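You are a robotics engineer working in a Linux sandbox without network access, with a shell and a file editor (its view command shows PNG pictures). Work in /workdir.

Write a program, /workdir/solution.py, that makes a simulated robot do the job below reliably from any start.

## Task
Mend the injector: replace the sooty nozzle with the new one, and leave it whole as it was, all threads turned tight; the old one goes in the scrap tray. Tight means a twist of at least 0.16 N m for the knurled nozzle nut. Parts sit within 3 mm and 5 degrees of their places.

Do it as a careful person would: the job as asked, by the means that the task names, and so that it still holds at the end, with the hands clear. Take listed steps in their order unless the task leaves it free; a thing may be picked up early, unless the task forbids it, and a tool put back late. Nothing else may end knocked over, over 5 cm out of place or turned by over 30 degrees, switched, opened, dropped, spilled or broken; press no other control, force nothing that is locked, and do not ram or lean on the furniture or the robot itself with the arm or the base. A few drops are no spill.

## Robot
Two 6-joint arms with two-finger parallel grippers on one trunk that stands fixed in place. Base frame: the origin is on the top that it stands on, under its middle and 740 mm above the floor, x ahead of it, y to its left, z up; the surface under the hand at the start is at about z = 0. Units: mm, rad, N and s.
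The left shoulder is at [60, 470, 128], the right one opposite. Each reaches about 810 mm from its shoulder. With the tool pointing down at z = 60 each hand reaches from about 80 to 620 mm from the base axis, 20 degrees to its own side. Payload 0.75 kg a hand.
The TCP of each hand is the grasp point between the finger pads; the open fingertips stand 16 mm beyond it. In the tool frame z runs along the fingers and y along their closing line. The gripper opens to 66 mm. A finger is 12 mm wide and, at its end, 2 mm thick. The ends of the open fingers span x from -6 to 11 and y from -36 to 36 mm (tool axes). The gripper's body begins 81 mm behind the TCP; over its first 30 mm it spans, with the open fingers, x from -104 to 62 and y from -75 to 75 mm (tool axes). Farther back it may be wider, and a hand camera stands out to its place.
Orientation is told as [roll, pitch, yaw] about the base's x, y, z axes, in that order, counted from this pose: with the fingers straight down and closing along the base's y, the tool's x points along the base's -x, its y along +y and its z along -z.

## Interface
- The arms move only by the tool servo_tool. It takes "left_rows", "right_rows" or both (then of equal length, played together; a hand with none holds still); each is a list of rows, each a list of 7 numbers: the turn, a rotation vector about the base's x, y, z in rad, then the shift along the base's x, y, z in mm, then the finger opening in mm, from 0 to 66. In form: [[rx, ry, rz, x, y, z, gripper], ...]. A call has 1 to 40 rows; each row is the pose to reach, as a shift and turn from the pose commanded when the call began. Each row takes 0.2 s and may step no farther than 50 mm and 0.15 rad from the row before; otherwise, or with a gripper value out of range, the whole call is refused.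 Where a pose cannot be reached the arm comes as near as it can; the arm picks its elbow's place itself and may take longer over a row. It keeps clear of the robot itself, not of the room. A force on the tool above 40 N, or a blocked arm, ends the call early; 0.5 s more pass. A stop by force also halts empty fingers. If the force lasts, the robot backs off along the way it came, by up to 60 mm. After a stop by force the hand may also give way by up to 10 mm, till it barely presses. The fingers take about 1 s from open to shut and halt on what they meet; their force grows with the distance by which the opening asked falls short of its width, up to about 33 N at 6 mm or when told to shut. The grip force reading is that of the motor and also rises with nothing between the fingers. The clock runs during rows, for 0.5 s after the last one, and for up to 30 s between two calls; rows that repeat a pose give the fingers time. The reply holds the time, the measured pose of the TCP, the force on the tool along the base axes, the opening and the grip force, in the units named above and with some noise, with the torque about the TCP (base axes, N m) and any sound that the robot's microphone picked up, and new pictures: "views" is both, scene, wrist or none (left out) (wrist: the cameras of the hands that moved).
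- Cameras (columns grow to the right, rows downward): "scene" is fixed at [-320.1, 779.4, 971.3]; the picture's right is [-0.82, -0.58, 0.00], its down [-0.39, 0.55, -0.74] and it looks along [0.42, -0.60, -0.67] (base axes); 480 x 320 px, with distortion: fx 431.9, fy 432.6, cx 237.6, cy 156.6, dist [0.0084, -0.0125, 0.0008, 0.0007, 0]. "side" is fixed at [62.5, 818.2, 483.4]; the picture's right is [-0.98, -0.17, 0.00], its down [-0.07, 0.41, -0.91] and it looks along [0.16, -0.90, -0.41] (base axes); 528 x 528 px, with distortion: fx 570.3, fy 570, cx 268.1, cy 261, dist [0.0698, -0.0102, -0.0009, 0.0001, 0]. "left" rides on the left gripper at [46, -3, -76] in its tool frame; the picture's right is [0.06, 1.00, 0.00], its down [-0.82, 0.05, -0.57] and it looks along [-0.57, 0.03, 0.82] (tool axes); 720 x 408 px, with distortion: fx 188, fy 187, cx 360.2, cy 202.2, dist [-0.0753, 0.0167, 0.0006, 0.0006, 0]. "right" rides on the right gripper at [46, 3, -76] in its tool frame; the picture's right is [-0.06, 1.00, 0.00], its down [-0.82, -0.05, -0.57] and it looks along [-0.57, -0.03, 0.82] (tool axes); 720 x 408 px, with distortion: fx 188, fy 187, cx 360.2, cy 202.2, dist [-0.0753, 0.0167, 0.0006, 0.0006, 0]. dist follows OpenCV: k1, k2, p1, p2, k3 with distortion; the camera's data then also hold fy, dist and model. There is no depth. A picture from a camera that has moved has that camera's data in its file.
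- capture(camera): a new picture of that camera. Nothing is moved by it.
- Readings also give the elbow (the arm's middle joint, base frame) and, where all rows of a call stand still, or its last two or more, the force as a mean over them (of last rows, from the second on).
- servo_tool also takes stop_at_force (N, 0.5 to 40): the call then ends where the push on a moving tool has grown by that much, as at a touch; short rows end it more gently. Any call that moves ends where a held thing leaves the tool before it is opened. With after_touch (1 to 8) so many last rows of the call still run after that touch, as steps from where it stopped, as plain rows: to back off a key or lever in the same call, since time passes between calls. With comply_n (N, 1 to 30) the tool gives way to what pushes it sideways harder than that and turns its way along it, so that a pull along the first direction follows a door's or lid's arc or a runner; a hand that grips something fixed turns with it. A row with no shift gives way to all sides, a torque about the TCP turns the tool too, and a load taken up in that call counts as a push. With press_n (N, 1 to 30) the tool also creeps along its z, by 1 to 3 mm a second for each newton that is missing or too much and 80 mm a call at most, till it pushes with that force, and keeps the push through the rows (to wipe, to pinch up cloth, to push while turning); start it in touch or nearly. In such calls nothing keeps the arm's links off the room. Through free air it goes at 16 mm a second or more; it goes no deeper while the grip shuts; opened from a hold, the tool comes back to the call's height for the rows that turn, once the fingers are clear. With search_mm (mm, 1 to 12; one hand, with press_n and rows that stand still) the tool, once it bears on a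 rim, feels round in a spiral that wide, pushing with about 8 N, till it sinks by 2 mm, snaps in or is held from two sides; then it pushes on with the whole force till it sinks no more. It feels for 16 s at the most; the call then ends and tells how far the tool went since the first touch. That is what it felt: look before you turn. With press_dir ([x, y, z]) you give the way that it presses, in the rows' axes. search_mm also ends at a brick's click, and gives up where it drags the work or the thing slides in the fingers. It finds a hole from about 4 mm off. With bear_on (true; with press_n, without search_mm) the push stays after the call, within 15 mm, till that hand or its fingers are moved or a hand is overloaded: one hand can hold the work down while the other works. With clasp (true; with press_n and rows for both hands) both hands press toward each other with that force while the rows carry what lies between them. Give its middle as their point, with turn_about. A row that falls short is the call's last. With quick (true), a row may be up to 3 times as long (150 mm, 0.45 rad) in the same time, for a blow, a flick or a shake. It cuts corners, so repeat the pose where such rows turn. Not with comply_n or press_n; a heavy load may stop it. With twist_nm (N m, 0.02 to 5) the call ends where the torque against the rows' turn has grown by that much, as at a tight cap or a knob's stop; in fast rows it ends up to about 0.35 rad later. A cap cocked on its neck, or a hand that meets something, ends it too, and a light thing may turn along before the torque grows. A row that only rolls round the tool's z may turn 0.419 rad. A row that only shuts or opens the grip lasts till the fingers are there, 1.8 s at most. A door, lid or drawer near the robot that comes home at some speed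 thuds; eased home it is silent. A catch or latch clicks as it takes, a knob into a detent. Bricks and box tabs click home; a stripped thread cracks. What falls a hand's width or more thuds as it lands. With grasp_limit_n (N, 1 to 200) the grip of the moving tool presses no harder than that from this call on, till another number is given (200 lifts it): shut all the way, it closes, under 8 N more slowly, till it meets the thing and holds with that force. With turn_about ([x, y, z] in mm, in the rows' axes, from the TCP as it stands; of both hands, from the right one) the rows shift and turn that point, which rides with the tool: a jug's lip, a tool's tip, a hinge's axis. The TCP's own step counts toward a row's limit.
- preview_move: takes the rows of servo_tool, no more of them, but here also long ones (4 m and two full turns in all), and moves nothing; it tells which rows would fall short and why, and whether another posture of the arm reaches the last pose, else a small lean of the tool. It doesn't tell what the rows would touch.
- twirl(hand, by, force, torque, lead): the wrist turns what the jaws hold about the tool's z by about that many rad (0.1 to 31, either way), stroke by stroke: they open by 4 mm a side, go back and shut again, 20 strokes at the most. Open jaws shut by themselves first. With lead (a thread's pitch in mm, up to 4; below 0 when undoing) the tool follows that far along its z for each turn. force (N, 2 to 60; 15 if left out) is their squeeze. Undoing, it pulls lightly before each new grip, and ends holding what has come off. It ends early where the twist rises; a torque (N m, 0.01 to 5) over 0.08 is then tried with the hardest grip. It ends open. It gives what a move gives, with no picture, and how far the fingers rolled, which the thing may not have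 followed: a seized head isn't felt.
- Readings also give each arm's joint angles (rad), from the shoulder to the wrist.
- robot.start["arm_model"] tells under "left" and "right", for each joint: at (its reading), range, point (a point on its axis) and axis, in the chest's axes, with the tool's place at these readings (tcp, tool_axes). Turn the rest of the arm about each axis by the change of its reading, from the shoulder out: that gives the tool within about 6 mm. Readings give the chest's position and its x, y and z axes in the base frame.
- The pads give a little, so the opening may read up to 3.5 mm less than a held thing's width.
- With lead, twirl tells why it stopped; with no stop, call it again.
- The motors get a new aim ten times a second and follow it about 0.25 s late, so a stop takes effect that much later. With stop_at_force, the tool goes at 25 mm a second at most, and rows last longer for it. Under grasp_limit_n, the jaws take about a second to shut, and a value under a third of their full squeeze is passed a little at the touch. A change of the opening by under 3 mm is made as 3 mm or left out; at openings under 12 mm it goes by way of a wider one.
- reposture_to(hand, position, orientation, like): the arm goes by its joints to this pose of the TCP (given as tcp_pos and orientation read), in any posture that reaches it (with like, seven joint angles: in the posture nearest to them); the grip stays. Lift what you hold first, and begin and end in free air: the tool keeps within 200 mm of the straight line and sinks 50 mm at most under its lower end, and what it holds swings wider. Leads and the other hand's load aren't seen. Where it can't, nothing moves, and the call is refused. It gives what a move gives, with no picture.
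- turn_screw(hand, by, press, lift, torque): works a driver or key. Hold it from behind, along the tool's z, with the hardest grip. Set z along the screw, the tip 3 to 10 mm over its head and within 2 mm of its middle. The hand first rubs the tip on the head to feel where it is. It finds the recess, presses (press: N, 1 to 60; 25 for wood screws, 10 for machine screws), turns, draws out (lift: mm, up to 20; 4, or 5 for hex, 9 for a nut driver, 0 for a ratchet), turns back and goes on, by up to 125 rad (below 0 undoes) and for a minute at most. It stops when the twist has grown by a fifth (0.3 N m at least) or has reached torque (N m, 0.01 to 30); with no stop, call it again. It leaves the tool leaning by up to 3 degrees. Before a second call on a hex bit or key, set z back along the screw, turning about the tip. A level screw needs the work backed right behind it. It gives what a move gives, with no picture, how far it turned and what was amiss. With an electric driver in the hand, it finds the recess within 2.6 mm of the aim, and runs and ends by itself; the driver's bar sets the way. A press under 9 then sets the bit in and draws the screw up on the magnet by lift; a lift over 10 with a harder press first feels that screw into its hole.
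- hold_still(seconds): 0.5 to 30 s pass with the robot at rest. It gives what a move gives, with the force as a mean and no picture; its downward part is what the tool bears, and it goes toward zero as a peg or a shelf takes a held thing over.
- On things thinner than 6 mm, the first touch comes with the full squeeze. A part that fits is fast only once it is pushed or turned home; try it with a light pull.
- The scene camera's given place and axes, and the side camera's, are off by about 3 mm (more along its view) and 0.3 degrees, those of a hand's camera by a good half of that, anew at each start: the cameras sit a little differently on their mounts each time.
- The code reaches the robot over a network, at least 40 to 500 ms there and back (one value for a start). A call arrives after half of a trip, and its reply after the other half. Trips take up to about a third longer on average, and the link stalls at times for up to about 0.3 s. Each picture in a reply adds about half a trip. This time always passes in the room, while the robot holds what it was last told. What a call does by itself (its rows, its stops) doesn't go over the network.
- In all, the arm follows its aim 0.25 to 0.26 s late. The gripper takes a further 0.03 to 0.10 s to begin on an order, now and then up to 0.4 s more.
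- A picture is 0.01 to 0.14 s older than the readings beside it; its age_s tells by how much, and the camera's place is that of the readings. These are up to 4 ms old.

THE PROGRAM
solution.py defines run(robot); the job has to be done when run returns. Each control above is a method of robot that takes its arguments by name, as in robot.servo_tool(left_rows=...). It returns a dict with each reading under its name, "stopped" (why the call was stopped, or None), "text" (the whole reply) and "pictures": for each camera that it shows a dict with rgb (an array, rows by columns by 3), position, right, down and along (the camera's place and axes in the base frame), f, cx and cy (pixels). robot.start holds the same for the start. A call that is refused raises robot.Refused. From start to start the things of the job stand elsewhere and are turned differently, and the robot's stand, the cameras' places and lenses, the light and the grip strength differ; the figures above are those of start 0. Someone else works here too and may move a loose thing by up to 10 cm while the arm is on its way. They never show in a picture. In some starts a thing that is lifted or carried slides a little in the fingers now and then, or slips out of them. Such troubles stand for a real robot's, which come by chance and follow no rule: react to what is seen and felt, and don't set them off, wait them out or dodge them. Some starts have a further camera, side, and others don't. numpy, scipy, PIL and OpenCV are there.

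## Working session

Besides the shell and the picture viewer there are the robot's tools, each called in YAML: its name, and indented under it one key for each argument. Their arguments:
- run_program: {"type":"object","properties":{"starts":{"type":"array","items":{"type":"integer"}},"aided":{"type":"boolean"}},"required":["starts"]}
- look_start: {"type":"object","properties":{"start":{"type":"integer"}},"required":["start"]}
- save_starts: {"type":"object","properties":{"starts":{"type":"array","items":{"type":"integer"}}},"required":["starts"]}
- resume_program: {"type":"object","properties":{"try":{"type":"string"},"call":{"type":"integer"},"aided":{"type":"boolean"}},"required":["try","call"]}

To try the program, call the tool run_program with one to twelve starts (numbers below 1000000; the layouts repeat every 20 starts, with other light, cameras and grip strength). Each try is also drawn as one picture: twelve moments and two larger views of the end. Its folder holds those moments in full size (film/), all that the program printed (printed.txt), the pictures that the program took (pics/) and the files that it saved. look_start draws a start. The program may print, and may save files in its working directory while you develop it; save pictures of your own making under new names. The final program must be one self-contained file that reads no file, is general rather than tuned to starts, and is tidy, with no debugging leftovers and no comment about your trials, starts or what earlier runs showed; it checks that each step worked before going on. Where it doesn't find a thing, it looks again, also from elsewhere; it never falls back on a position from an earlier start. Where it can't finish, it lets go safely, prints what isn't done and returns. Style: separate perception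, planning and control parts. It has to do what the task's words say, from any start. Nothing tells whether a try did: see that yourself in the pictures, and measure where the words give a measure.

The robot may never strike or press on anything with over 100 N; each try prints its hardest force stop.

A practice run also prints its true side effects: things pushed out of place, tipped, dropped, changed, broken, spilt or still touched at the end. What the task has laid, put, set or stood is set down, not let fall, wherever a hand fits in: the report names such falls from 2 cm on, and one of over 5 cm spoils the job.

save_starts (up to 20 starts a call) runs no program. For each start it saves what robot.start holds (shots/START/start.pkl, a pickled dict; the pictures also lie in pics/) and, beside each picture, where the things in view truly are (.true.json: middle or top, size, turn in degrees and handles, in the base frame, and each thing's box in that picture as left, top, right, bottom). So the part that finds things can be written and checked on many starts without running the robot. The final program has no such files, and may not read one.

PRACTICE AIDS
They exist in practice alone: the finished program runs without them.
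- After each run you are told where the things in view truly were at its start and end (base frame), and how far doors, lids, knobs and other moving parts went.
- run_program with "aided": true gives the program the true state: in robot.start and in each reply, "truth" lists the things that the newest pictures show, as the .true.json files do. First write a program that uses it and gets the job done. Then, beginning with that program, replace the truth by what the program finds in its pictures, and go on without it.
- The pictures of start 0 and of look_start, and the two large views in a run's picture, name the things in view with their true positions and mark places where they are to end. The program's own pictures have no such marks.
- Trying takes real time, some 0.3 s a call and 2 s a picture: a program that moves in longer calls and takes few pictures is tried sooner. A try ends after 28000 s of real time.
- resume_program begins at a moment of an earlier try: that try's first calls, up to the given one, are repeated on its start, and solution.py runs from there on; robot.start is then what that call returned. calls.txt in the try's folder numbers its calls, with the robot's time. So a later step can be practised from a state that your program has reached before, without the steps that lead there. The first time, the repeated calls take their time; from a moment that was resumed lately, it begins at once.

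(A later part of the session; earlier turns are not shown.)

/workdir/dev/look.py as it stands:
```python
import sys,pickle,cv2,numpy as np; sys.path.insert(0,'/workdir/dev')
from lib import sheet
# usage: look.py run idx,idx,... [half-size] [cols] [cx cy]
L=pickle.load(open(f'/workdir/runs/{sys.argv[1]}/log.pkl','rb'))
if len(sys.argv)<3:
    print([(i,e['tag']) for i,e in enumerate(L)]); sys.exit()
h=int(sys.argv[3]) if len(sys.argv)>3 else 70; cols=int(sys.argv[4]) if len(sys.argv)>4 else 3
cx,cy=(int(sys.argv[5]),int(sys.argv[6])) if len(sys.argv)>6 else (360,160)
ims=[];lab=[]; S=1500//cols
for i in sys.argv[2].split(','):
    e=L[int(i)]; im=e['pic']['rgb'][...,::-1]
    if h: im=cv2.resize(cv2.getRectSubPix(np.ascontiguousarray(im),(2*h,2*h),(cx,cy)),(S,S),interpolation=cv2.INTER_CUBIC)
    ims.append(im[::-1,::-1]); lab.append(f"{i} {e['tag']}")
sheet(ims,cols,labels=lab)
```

```bash
cd /workdir && ls && cat mk.sh && wc -l src/*.py dev/*.py && python3 dev/look.py 010_start0
```

```text
__pycache__
dev
mk.sh
pics
runs
shots
show.py
solution.py
src
start0
v
#!/bin/bash
# usage: mk.sh [dev/experiment.py]
if [ -n "$1" ]; then cat src/*.py dev/rec.py "$1" > solution.py; else cat src/*.py > solution.py; fi
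python3 -m py_compile solution.py && wc -l solution.py
   90 src/00_head.py
  200 src/10_shapes.py
  181 src/20_view.py
   48 src/30_things.py
   47 src/50_chain.py
  270 src/70_arm.py
   15 dev/an1.py
   11 dev/an2.py
   25 dev/an3.py
   19 dev/an4.py
   11 dev/an5.py
   12 dev/an6.py
   42 dev/base.py
   36 dev/bundle.py
  118 dev/cal1.py
   27 dev/cal2.py
   27 dev/cal3.py
   25 dev/cal4.py
   28 dev/cal5.py
   57 dev/cal6.py
   18 dev/e1.py
   26 dev/e2.py
   16 dev/e3.py
   23 dev/e4.py
   19 dev/e5.py
   54 dev/e6.py
   30 dev/kin.py
   24 dev/lib.py
   14 dev/look.py
   28 dev/rec.py
   70 dev/vis0.py
 1611 total
[(0, ''), (1, ''), (2, ''), (3, 'sleeve up'), (4, 'sleeve low'), (5, 'sleeve down'), (6, 'sleeve left'), (7, 'no sleeve'), (8, 'at nut'), (9, 'back'), (10, 'turned'), (11, 'back'), (12, 'turned'), (13, 'back'), (14, 'turned'), (15, 'back'), (16, 'turned'), (17, 'back'), (18, 'turned'), (19, 'back'), (20, 'turned'), (21, 'lifted'), (22, 'nut high'), (23, 'nut low'), (24, 'nut down'), (25, 'nut left'), (26, 'nut left'), (27, 'bare'), (28, 'bare'), (29, 'bare'), (30, 'at nozzle'), (31, 'nozzle gripped'), (32, 'nozzle up'), (33, 'over tray'), (34, 'in tray'), (35, 'spacer'), (36, 'spacer'), (37, 'spacer'), (38, 'spacer'), (39, 'spacer')]
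```

```bash
cd /workdir && cat src/00_head.py src/10_shapes.py src/20_view.py src/30_things.py
```

```text
"""Replace the sooty nozzle of the injector with the new one.

The program has three parts. Perception fits outline models of the vise, the
parts and the fingers to the pictures. Planning picks hands, places and paths.
Control moves the soft arms and carries out and checks each step.
Units are mm, rad, N and s; poses are given in the base frame.
"""
import cv2
import numpy as np
from scipy.spatial.transform import Rotation


# --------------------------------------------------------------------------
# Geometry
# --------------------------------------------------------------------------

UP = np.array([0.0, 0.0, 1.0])
TOOL_DOWN = np.diag([-1.0, 1.0, -1.0])
LEVER = np.array([200.0, 200.0, 200.0, 1.0, 1.0, 1.0])  # weighs a turn against a shift


def unit(v):
    return v / np.maximum(np.linalg.norm(v, axis=-1, keepdims=True), 1e-12)


def turn(rotvec):
    return Rotation.from_rotvec(np.array(rotvec, float)).as_matrix()


def rotvec(matrix):
    return Rotation.from_matrix(matrix).as_rotvec()


def turn_between(a, b):
    """The smallest turn that takes the direction a to the direction b."""
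    axis = np.cross(a, b)
    if np.linalg.norm(axis) < 1e-9 and np.dot(a, b) < 0:
        return turn(np.pi * unit(np.cross(a, np.eye(3)[np.argmin(np.abs(a))])))
    return turn(unit(axis) * np.arctan2(np.linalg.norm(axis), np.dot(a, b)))


def angle_between(a, b):
    return float(np.arctan2(np.linalg.norm(np.cross(a, b)), np.dot(a, b)))


def wrap(angle):
    return (angle + np.pi) % (2 * np.pi) - np.pi


def skew(v):
    return np.array([[0, -v[2], v[1]], [v[2], 0, -v[0]], [-v[1], v[0], 0.0]])


def spread(tilt, shift):
    """Covariance of a small motion (turn, shift) from its standard deviations."""
    return np.diag(np.r_[np.ones(3) * tilt, np.ones(3) * shift] ** 2)


class Pose:
    """A rigid placement: axes R (as columns) and origin p."""

    def __init__(self, R=None, p=(0, 0, 0)):
        self.R = np.eye(3) if R is None else np.array(R, float)
        self.p = np.array(p, float)

    def __matmul__(self, other):
        return Pose(self.R @ other.R, self.apply(other.p))

    @property
    def axis(self):
        return self.R[:, 2]

    def apply(self, points):
        return np.asarray(points, float) @ self.R.T + self.p

    def local(self, points):
        return (np.asarray(points, float) - self.p) @ self.R

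    def inverse(self):
        return Pose(self.R.T, -self.p @ self.R)

    def nudged(self, motion):
        """Turned about its origin by motion[:3] and shifted by motion[3:]."""
        return Pose(turn(motion[:3]) @ self.R, self.p + motion[3:])

    def shifted(self, shift):
        return Pose(self.R, self.p + shift)

    def motion_to(self, other):
        return np.r_[rotvec(other.R @ self.R.T), other.p - self.p]


# --------------------------------------------------------------------------
# Perception: shapes and their outlines
# --------------------------------------------------------------------------

# A cue mixes red, green and blue so that a shape is higher than what is behind it.
ANY = (0.0, 0.0, 0.0)
BLUE = (-1.0, 0.0, 1.0)
DARK = (-0.3, -0.5, -0.7)
BRIGHT = (0.9, 0.2, 0.0)
COPPER = (1.1, -1.2, -0.3)


class Outline:
    """Points on a contour, with tangent, outward normal, cue, weight and owner."""

    FIELDS = ("points", "tangents", "normals", "cues", "weights", "owners")

    def __init__(self, points, tangents, normals, cues=ANY, weights=1.0, owners=0):
        count = len(points)
        self.points = np.reshape(points, (count, 3))
        self.tangents = np.broadcast_to(tangents, (count, 3))
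        self.normals = np.broadcast_to(normals, (count, 3))
        self.cues = np.broadcast_to(cues, (count, 3))
        self.weights = np.broadcast_to(weights, count)
        self.owners = np.broadcast_to(owners, count)

    def __len__(self):
        return len(self.points)

    def __getitem__(self, keep):
        return Outline(*(getattr(self, name)[keep] for name in self.FIELDS))

    @classmethod
    def join(cls, pieces):
        pieces = [cls(np.zeros((0, 3)), UP, UP)] + list(pieces)
        return cls(*(np.concatenate([getattr(piece, name) for piece in pieces]) for name in cls.FIELDS))

    def styled(self, cues, weights, owners=0):
        return Outline(self.points, self.tangents, self.normals, cues, weights, owners)

    def placed(self, pose):
        return Outline(pose.apply(self.points), self.tangents @ pose.R.T, self.normals @ pose.R.T,
                       self.cues, self.weights, self.owners)


def midpoints(count):
    return (np.arange(count) + 0.5) / count


class Box:
    """An upright box with rounded edges."""

    def __init__(self, low, high, cue=ANY, weight=1.0, spacing=5.0, rounding=1.0):
        self.low, self.high = np.array(low, float), np.array(high, float)
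        self.cue, self.weight, self.spacing, self.rounding = cue, weight, spacing, rounding

    def outline(self, eye):
        low, high = self.low + self.rounding, self.high - self.rounding
        pieces = []
        for a, b, c in ((0, 1, 2), (1, 2, 0), (2, 0, 1)):
            along = low[a] + (high[a] - low[a]) * (0.03 + 0.94 * midpoints(int((high[a] - low[a]) / self.spacing) + 1))
            for sign_b, sign_c in ((-1, -1), (-1, 1), (1, -1), (1, 1)):
                corner = np.where([sign_b > 0, sign_c > 0], high[[b, c]], low[[b, c]])
                sight = corner - eye[[b, c]]
                normal = unit(np.array([-sight[1], sight[0]]))
                if normal[0] * sign_b * normal[1] * sign_c > 0:
                    normal *= np.sign(normal[0] * sign_b)
                    points, normals = np.zeros((len(along), 3)), np.zeros(3)
                    points[:, a], points[:, [b, c]] = along, corner + self.rounding * normal
                    normals[[b, c]] = normal
                    pieces.append(Outline(points, np.eye(3)[a], normals))
        return Outline.join(pieces)

    def hides(self, eye, points, margin):
        """Whether the box, grown sideways by the margin, lies between the eye and each point."""
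        grow = np.array([margin, margin, min(margin, 0)])
        rays = points - eye + 1e-9
        ends = np.stack([(self.low - grow - eye) / rays, (self.high + grow - eye) / rays])
        enter, leave = ends.min(0).max(1), ends.max(0).min(1)
        return (enter < leave) & (enter < 1) & (leave > 0)


class Lathe:
    """A solid of revolution round z; its profile of (height, radius) runs from foot to top.

    Creases are the indices of profile corners whose rims show inside the silhouette.
    """

    def __init__(self, profile, cue=ANY, weight=1.0, spacing=2.5, creases=(), centre=(0, 0)):
        self.profile = np.array(profile, float)
        self.cue, self.weight, self.spacing, self.creases = cue, weight, spacing, creases
        self.centre = np.r_[centre, 0.0]
        steps = np.diff(self.profile, axis=0)
        self.slopes = np.r_[-np.pi / 2, np.arctan2(-steps[:, 1], steps[:, 0]), np.pi / 2]

    def outline(self, eye):
        eye = eye - self.centre
        reach, bearing = max(np.hypot(*eye[:2]), 1e-6), np.arctan2(eye[1], eye[0])
        pieces = []
        for i, (height, radius) in enumerate(self.profile):
            pieces.append(self._rim(i, height, radius, reach, bearing, eye[2]))
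            if i + 1 < len(self.profile):
                pieces += self._flanks(i, reach, bearing, eye[2])
        outline = Outline.join(pieces)
        outline.points += self.centre
        return outline

    def _rim(self, i, height, radius, reach, bearing, eye_height):
        offsets = (midpoints(max(8, int(2 * np.pi * radius / self.spacing))) - 0.5) * 2 * np.pi
        below, above = (np.cos(slope) * (reach * np.cos(offsets) - radius) + np.sin(slope) * (eye_height - height) > 0
                       for slope in self.slopes[i:i + 2])
        shown = (below != above) & (self.slopes[i] < self.slopes[i + 1])
        if i in self.creases:
            shown |= below & above
        angles = bearing + offsets[shown]
        radial = np.c_[np.cos(angles), np.sin(angles), 0 * angles]
        slope = self.slopes[i:i + 2].mean()
        return Outline(radial * radius + UP * height, np.cross(UP, radial), radial * np.cos(slope) + UP * np.sin(slope))

    def _flanks(self, i, reach, bearing, eye_height):
        (z0, r0), (z1, r1), slope = self.profile[i], self.profile[i + 1], self.slopes[i + 1]
        cosine = (r0 + np.tan(slope) * (z0 - eye_height)) / reach
        if z1 - z0 < 1.5 or abs(cosine) > 0.98:
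            return []
        pieces = []
        for angle in bearing + np.arccos(cosine) * np.array([-1, 1]):
            radial = np.array([np.cos(angle), np.sin(angle), 0])
            foot, top = radial * r0 + UP * z0, radial * r1 + UP * z1
            seen = np.linalg.norm(np.cross(top - foot, unit(
                np.array([reach * np.cos(bearing), reach * np.sin(bearing), eye_height]) - foot)))
            along = midpoints(int(seen / self.spacing) + 1)[:, None]
            pieces.append(Outline(foot + along * (top - foot), unit(top - foot),
                                  radial * np.cos(slope) + UP * np.sin(slope)))
        return pieces

    def hides(self, eye, points, margin):
        """Whether the solid, grown sideways by the margin, lies between the eye and each point."""
        heights, radii = self.profile.T
        start, rays = eye - self.centre, points - eye + 1e-9
        flat = (rays[:, :2] ** 2).sum(1)
        nearest = -(rays[:, :2] @ start[:2]) / flat
        half = np.sqrt(np.maximum(nearest ** 2 - (start[:2] @ start[:2] - (radii.max() + margin) ** 2) / flat, 0))
        caps = (heights[[0, -1], None] + np.array([[0.2], [-0.2]]) - start[2]) / rays[:, 2]
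        enter = np.maximum(np.maximum(nearest - half, caps.min(0)), 0)
        leave = np.minimum(np.minimum(nearest + half, caps.max(0)), 1)
        hidden = enter < leave
        along = enter[hidden, None] + (leave - enter)[hidden, None] * midpoints(24)
        probes = start + along[..., None] * rays[hidden, None]
        inside = np.hypot(probes[..., 0], probes[..., 1]) < np.interp(probes[..., 2], heights, radii) + margin
        hidden[hidden] = inside.any(1)
        return hidden

    def raised(self, height):
        return Lathe(self.profile + [height, 0], self.cue, self.weight, self.spacing, self.creases, self.centre[:2])


class Wire:
    """A chain of straight edges, each with a direction that points out of the body."""

    def __init__(self, corners, normals, cue=ANY, weight=1.0, spacing=2.0):
        self.corners, self.normals = np.array(corners, float), np.array(normals, float)
        self.cue, self.weight, self.spacing = cue, weight, spacing

    def outline(self, eye):
        pieces = []
        for start, end, normal in zip(self.corners, self.corners[1:], self.normals):
            along = 0.1 + 0.8 * midpoints(int(np.linalg.norm(end - start) / self.spacing) + 3)[:, None]
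            pieces.append(Outline(start + along * (end - start), unit(end - start), normal))
        return Outline.join(pieces)

    def hides(self, eye, points, margin):
        return np.zeros(len(points), bool)


class Model:
    """Shapes that move as one. Shapes without weight only hide the others."""

    def __init__(self, *shapes):
        self.shapes = shapes

    def __add__(self, other):
        return Model(*self.shapes, *other.shapes)

    def raised(self, height):
        return Model(*(shape.raised(height) for shape in self.shapes))

    def outline(self, eye):
        outline = Outline.join(shape.outline(eye).styled(shape.cue, shape.weight, i)
                               for i, shape in enumerate(self.shapes) if shape.weight > 0)
        short = outline.points + unit(eye - outline.points) * 0.8
        hidden = np.zeros(len(outline), bool)
        for i, shape in enumerate(self.shapes):
            margin = -0.3 if shape.weight > 0 else 0.5
            hidden |= shape.hides(eye, short, margin)
        return outline[~hidden]

    def hides(self, eye, points, margin):
        return np.any([shape.hides(eye, points, margin) for shape in self.shapes], axis=0)


# --------------------------------------------------------------------------
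# Perception: pictures and the fitting of models
# --------------------------------------------------------------------------

TABLE_COLOUR = np.array([0.75, 0.56, 0.42], np.float32)
WORK_AREA = np.array([[x, y, 0.0] for x in range(40, 441, 10) for y in range(-340, 341, 10)])
EDGE_CONTRAST = 0.04


def sample(image, pixels, mode=cv2.INTER_LINEAR):
    """The image's values at an array of pixels of shape (rows, columns, 2)."""
    return cv2.remap(image, np.ascontiguousarray(pixels, np.float32), None, mode, borderMode=cv2.BORDER_REPLICATE)


class View:
    """A picture with its camera's pose, its colours balanced on the table."""

    def __init__(self, picture, pose=None):
        self.rgb = np.asarray(picture["rgb"])
        self.focal = np.array([picture["f"], picture.get("fy", picture["f"])], float)
        self.centre = np.array([picture["cx"], picture["cy"]], float)
        self.dist = np.array(picture.get("dist", np.zeros(5)), float)
        self.pose = pose or self.given_pose(picture)
        self.free = np.ones(self.rgb.shape[:2], np.uint8)
        self.blockers = []
        self.image = self.rgb.astype(np.float32) * (TABLE_COLOUR / self._table_colour())
        self._slopes = {}

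    @staticmethod
    def given_pose(picture):
        axes = np.array([picture["right"], picture["down"], picture["along"]], float).T
        return Pose(Rotation.from_matrix(axes).as_matrix(), picture["position"])

    def _table_colour(self):
        pixels = self.project(WORK_AREA[self.sees(WORK_AREA)]).round().astype(int)
        colours = self.rgb[pixels[:, 1], pixels[:, 0]].astype(np.float32) + 1
        red, green, blue = colours.T
        wooden = (red > 1.12 * blue) & (red < 1.75 * green) & (green > blue) & (red > 0.5 * np.percentile(np.r_[red, 0], 75))
        if wooden.sum() < 20:
            return TABLE_COLOUR * max(float(np.percentile(self.rgb, 75)), 20.0) * 1.5
        return np.median(colours[wooden], axis=0)

    def project(self, points):
        local = self.pose.local(points)
        flat = np.clip(local[..., :2] / np.maximum(local[..., 2:], 1e-3), -4, 4)
        x, y = flat[..., 0], flat[..., 1]
        k1, k2, p1, p2, k3 = self.dist
        r2 = x * x + y * y
        gain = 1 + r2 * (k1 + r2 * (k2 + r2 * k3))
        bent = np.stack([x * gain + 2 * p1 * x * y + p2 * (r2 + 2 * x * x),
                         y * gain + p1 * (r2 + 2 * y * y) + 2 * p2 * x * y], -1)
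        return bent * self.focal + self.centre

    def rays(self, pixels):
        matrix = np.array([[self.focal[0], 0, self.centre[0]], [0, self.focal[1], self.centre[1]], [0, 0, 1]])
        flat = cv2.undistortPoints(np.reshape(pixels, (-1, 1, 2)).astype(float), matrix, self.dist)[:, 0]
        return unit(np.c_[flat, np.ones(len(flat))] @ self.pose.R.T)

    def on_level(self, pixels, height):
        """Where the rays of these pixels meet the level plane at this height."""
        rays = self.rays(pixels)
        return self.pose.p + rays * ((height - self.pose.p[2]) / np.minimum(rays[:, 2], -1e-3))[:, None]

    def sees(self, points):
        """Whether each point lies in the picture and is hidden by nothing known."""
        local, pixels = self.pose.local(points), self.project(points).round().astype(int)
        seen = np.hypot(local[:, 0], local[:, 1]) < 1.2 * local[:, 2] * np.hypot(*(self.centre / self.focal))
        seen &= (pixels >= 3).all(1) & (pixels < np.array(self.free.shape[::-1]) - 3).all(1)
        seen[seen] = self.free[pixels[seen, 1], pixels[seen, 0]] > 0
        for model, pose in self.blockers:
            seen &= ~model.hides(pose.local(self.pose.p), pose.local(points), 1.0)
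        return seen

    def slopes(self, blur):
        """The blurred image's slopes along the columns and the rows."""
        if blur not in self._slopes:
            smooth = cv2.GaussianBlur(self.image, (0, 0), blur)
            gain = np.hypot(blur, 1) / 2
            self._slopes[blur] = [cv2.Sobel(smooth, -1, dx, 1 - dx, ksize=1, scale=gain) for dx in (1, 0)]
        return self._slopes[blur]


def respond(slopes, cues):
    """The edge strength of colour slopes (..., points, 3) for each point's cue."""
    return np.where(cues.any(-1), (slopes * cues).sum(-1), 0.7 * np.linalg.norm(slopes, axis=-1))


class Trace:
    """A model's visible outline in a view, and how it moves there with the model."""

    def __init__(self, view, model, pose):
        outline = model.outline(pose.local(view.pose.p)).placed(pose)
        self.view, self.outline = view, outline[view.sees(outline.points)]
        points = self.outline.points
        self.pixels = view.project(points)
        by_shift = np.stack([view.project(points + 0.05 * e) - self.pixels for e in np.eye(3)], -1) / 0.05
        self.motion = np.concatenate([np.cross((points - pose.p)[:, None], by_shift), by_shift], -1)
        tangents = unit(np.einsum("nij,nj->ni", by_shift, self.outline.tangents))
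        normals = np.c_[tangents[:, 1], -tangents[:, 0]]
        outward = np.einsum("ni,nij,nj->n", normals, by_shift, self.outline.normals)
        self.normals = normals * np.where(outward < 0, -1, 1)[:, None]
        self.across = np.einsum("ni,nij->nj", self.normals, self.motion)

    def scores(self, motions, blur):
        """How well the outline lies on edges after each of these small motions."""
        pixels = self.pixels + (motions @ self.motion.reshape(-1, 6).T).reshape(len(motions), -1, 2)
        normals = self.normals.astype(np.float32)
        slopes = sum(sample(slope, pixels) * -normals[:, [i]] for i, slope in enumerate(self.view.slopes(blur)))
        strength = np.maximum(respond(slopes, self.outline.cues.astype(np.float32)), 0)
        return (strength / (strength + EDGE_CONTRAST)) @ self.outline.weights

    def edges(self, reach):
        """For each point, how far out the best edge within reach lies, and its strength."""
        steps = np.arange(-reach - 1, reach + 1.01, 0.5)
        line = self.pixels + steps[:, None, None] * self.normals
        sideways = self.normals[:, ::-1] * [1, -1]
        profile = sum(sample(self.view.image, line + k * sideways, cv2.INTER_CUBIC) for k in (-1, 0, 1)) / 3
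        strength = respond(profile[:-2] - profile[2:], self.outline.cues)
        before, here, after = strength[:-2], strength[1:-1], strength[2:]
        peaks = np.where((here >= before) & (here >= after), np.maximum(here, 0), 0)
        best = (peaks * np.exp(-0.5 * (steps[2:-2, None] / reach) ** 2)).argmax(0), np.arange(len(self.pixels))
        bend = np.minimum(before[best] - 2 * here[best] + after[best], -1e-9)
        return steps[2:-2][best[0]] + 0.25 * np.clip((before[best] - after[best]) / bend, -2, 2), peaks[best]


class Fit:
    """A model's fitted pose with its covariance, and the share of its outline that was found."""

    def __init__(self, pose, covariance, support=0.0, count=0, merit=-np.inf):
        self.pose, self.covariance = pose, covariance
        self.support, self.count, self.merit = support, count, merit


def refine(view, model, expected, covariance, pose=None, reaches=(3, 2, 2)):
    """Draw the model's outline onto the nearest edges, held to the expected pose by the covariance."""
    pose, stiffness = pose or expected, np.zeros((7, 7))
    stiffness[:6, :6], stiffness[6, 6] = np.linalg.inv(covariance), 1 / 0.15 ** 2
    for reach in reaches:
        trace = Trace(view, model, pose)
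        if len(trace.pixels) < 6:
            return Fit(expected, covariance)
        offsets, strength = trace.edges(reach)
        clear = np.clip(strength / EDGE_CONTRAST - 0.25, 0, 1)
        # The last unknown is a swelling of the whole outline, as blur and glare make it.
        effect = np.c_[trace.across, np.ones(len(offsets))]
        so_far, step = np.r_[expected.motion_to(pose), 0], np.zeros(7)
        for tolerance in np.geomspace(reach / 2, 0.5, 5):
            misses = offsets - effect @ step
            weights = trace.outline.weights * clear / (1 + (misses / tolerance) ** 2) ** 2 / 0.6 ** 2
            information = effect.T @ (effect * weights[:, None]) + stiffness
            step = np.linalg.solve(information, effect.T @ (weights * offsets) - stiffness @ so_far)
        pose = pose.nudged(step[:6])
    found = trace.outline.weights @ (clear * np.exp(-0.5 * ((offsets - effect @ step) / 0.6) ** 2))
    strain = (so_far + step) @ stiffness @ (so_far + step)
    return Fit(pose, np.linalg.inv(information)[:6, :6], found / trace.outline.weights.sum(), len(offsets),
               found - 0.5 * strain)


def search(view, model, expected, covariance, tries=3):
    """Find the model anywhere within the covariance: anneal random guesses, then refine the best."""
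    random = np.random.default_rng(0)
    trace = Trace(view, model, expected)
    if len(trace.pixels) < 6:
        return Fit(expected, covariance)
    root = np.linalg.cholesky(covariance)
    # Guesses are drawn along the directions in which the outline moves most and least.
    _, pixels_per_sigma, modes = np.linalg.svd(trace.motion.reshape(-1, 6) @ root, full_matrices=False)
    pixels_per_sigma /= np.sqrt(len(trace.pixels))
    to_motion = modes @ root.T
    fits = [refine(view, model, expected, covariance)]
    for _ in range(tries):
        guesses = random.normal(size=(1200 if pixels_per_sigma[0] > 3 else 300, 6)) * 1.2
        for blur, jitter in ((2.0, 2.0), (2.0, 1.4), (1.2, 1.0), (1.2, 0.7), (0.7, 0.5), (0.7, 0.0)):
            merits = trace.scores(guesses @ to_motion, blur) - 0.3 * (guesses ** 2).sum(1)
            best = guesses[np.argsort(-merits)[:30]]
            guesses = np.repeat(best, 10, axis=0)
            guesses += random.normal(size=guesses.shape) * np.minimum(jitter / (pixels_per_sigma + 1e-9), 0.5)
        fits.append(refine(view, model, expected, covariance, expected.nudged(best[0] @ to_motion)))
    return max(fits, key=lambda fit: fit.merit)


# --------------------------------------------------------------------------
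# Perception: models of the things
# --------------------------------------------------------------------------

# The vise's frame lies on the table under the injector, with x toward the fixed jaw.
VISE = Model(
    Box((-41.5, -57.5, 0), (41.5, 57.5, 9.85), BLUE),
    Box((0.5, -29.7, 9.85), (24, 29.7, 41.6), weight=0),
    Box((-23.5, -29.7, 11.9), (1.2, 29.7, 41.6), DARK, 0.5),
    *(Lathe([(9.85, 6.27), (11.15, 6.27), (15.0, 5.0)], BRIGHT, spacing=3.5, centre=(x, y))
      for x in (-28.95, 28.95) for y in (-46, 46)),
    Box((10, -7, 48), (36, 7, 62), weight=0),
    Box((-29, -26, 24), (-21, -14, 36), weight=0),
    Box((-29, 14, 24), (-21, 26, 36), weight=0),
    Lathe([(40, 12.6), (70, 12.6)], DARK, 0.3))
STACK = Model(
    Lathe([(73.5, 14.22), (107, 14.22), (119, 13), (121, 11)], ANY, 0.3),
    Lathe([(120.9, 10.44), (132.5, 10.44), (133, 9.94)], COPPER, 1.5),
    Lathe([(133, 4.86), (142.6, 4.86), (147.6, 0.73)], DARK, 1.5, 1.5))

# A finger's contour in the tool frame, with y counted outward from its pad.
FINGER = np.array([(16.73, 23.91, -32.58), (7.82, 0.08, 16.75), (-2.36, -0.06, 16.12), (-26.06, 6.5, -48.04)])
FINGER_SHADOW = np.array([(18.5, 110, -36), (18.5, 20, -34), *FINGER[1:3], (-33, 4, -68), (-20, 110, -75)])


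def at_opening(corners, gap, side):
    return (corners + [0, gap / 2, 0]) * [1, side, 1]


def fingers(gap):
    return Model(*(Wire(at_opening(FINGER, gap, side), [(1, 0, 0), (0, -side, 0), (0, -side, 0)], DARK)
                   for side in (-1, 1)))


def mask_fingers(view, tool, gap):
    """Mark the part of a hand camera's picture that the gripper fills."""
    height, width = view.free.shape
    for side in (-1, 1):
        corners = at_opening(FINGER_SHADOW, gap, side)
        border = np.concatenate([np.linspace(a, b, 12) for a, b in zip(corners[:4], corners[1:5])])
        pixels = view.project(tool.apply(border))
        edge = width * (side > 0)
        polygon = np.r_[pixels, [(pixels[-1, 0], height), (edge, height), (edge, pixels[0, 1])]]
        cv2.fillPoly(view.free, [polygon.round().astype(np.int32)], 0)
    view.free[int(0.92 * height):] = 0
    view.free = cv2.erode(view.free, np.ones((5, 5), np.uint8))
```

```bash
cd /workdir && cat src/50_chain.py src/70_arm.py
```

```text
# --------------------------------------------------------------------------
# Planning: kinematics
# --------------------------------------------------------------------------

JOINTS = [0, 1, 3, 4, 5, 6]


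def tool_axes(yaw=0.0, lean=(0, 0, 0)):
    """The tool's axes when it points down, turned by the yaw and then leant by a rotation vector."""
    return turn(lean) @ turn(UP * yaw) @ TOOL_DOWN


class Chain:
    """The joints of one arm, from the robot's own description."""

    def __init__(self, start, hand):
        model, chest = start["arm_model"][hand], np.array(start["chest position"], float)
        self.home, self.ranges, self.points, self.axes = (
            np.array(model[key], float)[JOINTS] for key in ("at", "range", "point", "axis"))
        self.points += chest
        self.axes = unit(self.axes)
        self.tool = Pose(Rotation.from_matrix(np.transpose(model["tool_axes"])).as_matrix(), model["tcp"] + chest)
        self.shoulder = self.points[1]

    def place(self, angles):
        """The tool's pose at these joint angles, and its motion for each joint's turn."""
        turns = Rotation.from_rotvec(self.axes * (angles - self.home)[:, None]).as_matrix()
        link, axes, points = Pose(), [], []
        for R, axis, point in zip(turns, self.axes, self.points):
            axes.append(link.R @ axis)
            points.append(link.apply(point))
            link = link @ Pose(R, point - R @ point)
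        tool = link @ self.tool
        return tool, np.r_[np.transpose(axes), np.cross(axes, tool.p - np.array(points)).T]

    def solve(self, pose, angles):
        """The joint angles near the given ones that reach the pose, or None."""
        for _ in range(40):
            tool, jacobian = self.place(angles)
            miss = tool.motion_to(pose)
            if np.abs(miss * LEVER).max() < 0.005:
                return angles
            step = np.linalg.lstsq(jacobian * LEVER[:, None], miss * LEVER, rcond=1e-4)[0]
            angles = angles + step * min(1, 0.3 / np.abs(step).max())
        return None


# --------------------------------------------------------------------------
# Control: one arm
# --------------------------------------------------------------------------

ROW_TIME = 0.2
OPEN = 66.0


class Trouble(Exception):
    """A step that cannot be done."""


class Play:
    """How far each joint's command must lead it before it moves, learnt as it moves.

    Its state is each joint's sag, half of its play from friction, and the error
    in the commanded pose as it is kept here (a turn in the tool's axes, a shift).
    """

    def __init__(self):
        half = np.array([2.5, 17, 6, 4, 3.5, 3]) * 1e-3
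        self.state = np.r_[np.array([0, -8, -6, 0, -4, 0]) * 1e-3, half]
        self.covariance = np.diag(np.r_[np.full(6, 0.008), 0.2 * half, np.full(3, 0.003), np.full(3, 2.0)] ** 2)

    def lead(self, ways):
        return self.state[:6] + ways * self.state[6:]

    def least_lead(self):
        return np.clip(0, self.lead(-1), self.lead(1))

    def blur(self, travel):
        self.covariance += np.diag(np.r_[np.full(6, 0.0005 + 0.01 * travel), np.full(6, 0.0002), np.zeros(6)] ** 2)

    def lose_aim(self):
        self.covariance[12:], self.covariance[:, 12:] = 0, 0
        self.covariance[12:, 12:] = spread(0.012, 4)

    def learn(self, ways, leads, noise, aim, jacobian):
        """Take in the leads that were found after a free move, and return the corrected aim."""
        in_base = np.eye(6)
        in_base[:3, :3] = aim.R
        effect = np.c_[np.eye(6), np.diag(ways), -np.linalg.pinv(jacobian, 1e-5) @ in_base]
        shared = self.covariance @ effect.T
        gain = shared @ np.linalg.inv(effect @ shared + np.diag(noise ** 2))
        step = gain @ (leads - self.lead(ways))
        self.covariance -= gain @ shared.T
        self.state += step[:12]
        self.state[6:] = np.clip(self.state[6:], 0.001, 0.04)
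        return aim.nudged(in_base @ step[12:])


class Truing:
    """Where the tool truly is for given joint readings, learnt from pictures of the vise.

    Its state is an offset for each joint, a shift of the base, and a small
    local rest that fades as the hand moves away.
    """

    LOCAL = np.r_[np.ones(3) * 0.005, np.ones(3) * 0.7]

    def __init__(self, chain):
        self.chain = chain
        self.state = np.zeros(14)
        self.covariance = np.diag(np.r_[np.ones(6) * 0.03, 6, 6, self.LOCAL] ** 2)

    def _rest(self):
        return self.state[8:] + np.r_[0, 0, 0, self.state[6:8], 0]

    def pose(self, angles):
        return self.chain.place(angles + self.state[:6])[0].nudged(self._rest())

    def angles(self, pose, near):
        angles = self.chain.solve(pose.nudged(-self._rest()), near + self.state[:6])
        return None if angles is None else angles - self.state[:6]

    def fade(self, distance):
        keep = np.r_[np.ones(8), np.full(6, np.exp(-(distance + 2) / 150))]
        self.state *= keep
        self.covariance = self.covariance * np.outer(keep, keep) + np.diag(np.r_[np.zeros(8), self.LOCAL ** 2] * (1 - keep ** 2))

    def _effect(self, angles, point):
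        """How a fixed thing at this point seems to move for each part of the state."""
        tool, jacobian = self.chain.place(angles + self.state[:6])
        carry = np.eye(6)
        carry[3:, :3] = -skew(point - tool.p)
        return -carry @ np.c_[jacobian, np.eye(6)[:, 3:5], np.eye(6)]

    def doubt(self, angles, point):
        """The covariance of where a fixed thing at this point seems to be."""
        effect = self._effect(angles, point)
        return effect @ self.covariance @ effect.T

    def learn(self, angles, known, fit, doubt):
        """Take in the fit of a thing whose pose is known, made with this doubt."""
        gain = self.covariance @ self._effect(angles, known.p).T @ np.linalg.inv(doubt)
        self.state += gain @ known.motion_to(fit.pose)
        self.covariance -= gain @ (doubt - fit.covariance) @ gain.T


class Arm:
    """One arm with its gripper and camera. Poses are true ones, not the motors' readings."""

    def __init__(self, robot, hand):
        self.robot, self.hand = robot, hand
        self.chain = Chain(robot.start, hand)
        self.truing, self.play = Truing(self.chain), Play()
        self.reading = None
        self._take(robot.start)
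        self.aim = Pose(TOOL_DOWN, self.reading.p) if angle_between(self.reading.axis, -UP) < 0.05 and abs(
            robot.start[hand + "_orientation"][2]) < 0.05 else self.reading
        self.grip = OPEN
        picture = robot.start["pictures"][hand]
        self.mount = Fit(self.reading.inverse() @ View.given_pose(picture), None)
        self.mount_doubt = spread(0.004, 2.5)

    def _take(self, reply):
        self.reply = reply
        reading = Pose(Rotation.from_euler("xyz", reply[self.hand + "_orientation"]).as_matrix() @ TOOL_DOWN,
                       reply[self.hand + "_tcp_pos"])
        if self.reading is not None:
            self.truing.fade(np.linalg.norm(self.reading.motion_to(reading) * LEVER))
        coarse = np.array(reply[self.hand + "_joint angles"], float)[JOINTS]
        fine = self.chain.solve(reading, coarse)
        self.reading, self.angles = reading, coarse if fine is None else fine
        self.gap = reply[self.hand + "_finger_gap"]
        return reply

    @property
    def pose(self):
        return self.truing.pose(self.angles)

    def _leads(self):
        aimed = self.chain.solve(self.aim, self.angles)
        return self.play.lead(np.zeros(6)) if aimed is None else aimed - self.angles

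    def _send(self, aims, **options):
        rows = [[*map(float, self.aim.motion_to(aim)), float(self.grip)] for aim in aims]
        reply = self._take(self.robot.servo_tool(**{self.hand + "_rows": rows}, **options))
        self.aim = aims[-1]
        if reply["stopped"]:
            self.lose_aim()
        return reply

    def lose_aim(self):
        """A call that is stopped leaves the measured pose as the commanded one."""
        self.aim = self.chain.place(self.angles + self.play.least_lead())[0]
        self.play.lose_aim()

    def _learn(self, ways, noise, travel):
        self.play.blur(travel)
        self.aim = self.play.learn(ways, self._leads(), noise, self.aim, self.chain.place(self.angles)[1])

    def _drive(self, path, learn=True, **options):
        """Run through these joint angles, one a row, taking up the play of each joint that turns round."""
        start = angles = self.angles
        leads, ways, aims = self._leads(), np.zeros(6), []
        for k, goal in enumerate(path):
            ahead = path[min(k + 2, len(path) - 1)] - angles
            moving = np.abs(ahead) > 0.0007
            ways = np.where(moving, np.sign(ahead), ways)
            leads = np.where(moving, self.play.lead(ways), leads)
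            if k == 0 and len(path) > 1:
                aims.append(self.chain.place(angles + leads)[0])
            angles = np.where(moving, goal, angles)
            aims.append(self.chain.place(angles + leads)[0])
        reply = self._send(split_rows(self.aim, aims) + aims[-1:], **options)
        if learn and not reply["stopped"]:
            self._learn(ways, np.where(ways, 0.0025, 1), np.abs(self.angles - start)[:5].max())
        return reply

    def move(self, target, speed=120.0, **options):
        """Go straight to the pose, easing in and out."""
        start = self.pose
        motion = start.motion_to(target)
        length = max(np.linalg.norm(motion[3:]), 250 * np.linalg.norm(motion[:3]))
        count = int(length / (speed * ROW_TIME) * 1.25) + 1
        if count > 30:
            self.move(start.nudged(motion / 2), speed, **options)
            return self.move(target, speed, **options)
        steps = np.arange(1, count + 1) / count
        path = [self.angles]
        for share in steps - np.sin(2 * np.pi * steps) / (8 * np.pi):
            path.append(self.truing.angles(start.nudged(share * motion), path[-1]))
            if path[-1] is None:
                raise Trouble(f"the {self.hand} hand cannot reach {np.round(target.p)}")
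        return self._drive(path[1:], **options)

    def settle(self, target, tolerance=0.7, tries=8):
        """Correct the pose till the TCP is within the tolerance of the target sideways."""
        weights = np.array([40, 40, 10, 1, 1, 0.35])
        for _ in range(tries):
            miss = self.pose.motion_to(target) * weights
            if np.linalg.norm(miss) < tolerance:
                break
            jacobian = self.chain.place(self.angles + self.truing.state[:6])[1] * weights[:, None]
            step = np.linalg.lstsq(jacobian, miss, rcond=None)[0]
            # Steps that are too fine for the large joints are left to the wrist.
            used = np.abs(step) > [0.0012, 0.004, 0.004, 0.004, 0, 0.01]
            step[:] = 0
            step[used] = np.linalg.lstsq(jacobian[:, used], miss, rcond=None)[0]
            self._drive([self.angles + step])
        return np.linalg.norm(self.pose.motion_to(target) * weights)

    def sink(self, target, step=3.0):
        """Go down to the pose step by step, and tell whether something stopped the hand before."""
        stalls = 0
        while self.pose.p[2] > target.p[2] + 1 and stalls < 2:
            height = self.pose.p[2]
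            drop = min(step, height - target.p[2] + 1)
            self.move(Pose(target.R, [*target.p[:2], height - drop]), learn=False)
            stalls = stalls + 1 if height - self.pose.p[2] < 0.3 * drop else 0
        return stalls == 2

    def roll(self, angle, rise=0.0, rate=0.4, learn=False, **options):
        """Turn the wrist by the angle, anticlockwise from above, with the other joints at ease."""
        raised = self.truing.angles(self.pose.shifted(UP * rise), self.angles)
        start = self.angles + self.play.lead(np.zeros(6))
        change = raised - self.angles + np.eye(6)[5] * angle
        count = int(abs(angle) / rate) + 1
        aims = [self.chain.place(start + change * k / count)[0] for k in range(count + 1)]
        reply = self._send(split_rows(self.aim, aims[:1]) + aims[1:] + aims[-1:], **options)
        if learn and not reply["stopped"]:
            self._learn(np.eye(6)[5] * np.sign(angle), self.play.state[6:], 0)
        return reply

    def set_grip(self, opening, **options):
        self.grip = opening
        return self._send([self.aim] * 2, **options)

    def look(self):
        picture = self.robot.capture(camera=self.hand)["pictures"][self.hand]
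        return self.view_of(picture)

    def view_of(self, picture):
        view = View(picture, self.pose @ self.mount.pose)
        mask_fingers(view, self.pose, self.gap)
        return view

    def true_mount(self, picture):
        """Learn how the camera sits on the hand from where the empty fingers show."""
        view = View(picture, self.pose @ self.mount.pose)
        view.pose = self.mount.pose
        centred = Pose(None, (0, 0, 0))
        fit = search(view, fingers(self.gap), centred, self.mount_doubt, 2)
        if fit.support > 0.5:
            self.mount.pose = fit.pose.inverse() @ self.mount.pose
            self.mount_doubt = fit.covariance + spread(0.0002, 0.03)
        return fit

    def true_on(self, view, model, known):
        """Learn where the hand truly is from a thing of known pose, and move the view there."""
        doubt = self.truing.doubt(self.angles, known.p)
        fit = search(view, model, known, doubt)
        if fit.support > 0.5 and fit.count > 30:
            self.truing.learn(self.angles, known, fit, doubt)
            view.pose = self.pose @ self.mount.pose
        return fit


def split_rows(start, aims):
    """The aims with others put between them where a step would be too long for a row."""
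    rows = []
    for aim in aims:
        motion = start.motion_to(aim)
        count = int(max(np.linalg.norm(motion[:3]) / 0.145, np.linalg.norm(motion[3:]) / 48)) + 1
        rows += [start.nudged(motion * k / count) for k in range(1, count + 1)]
        start = aim
    return rows
```

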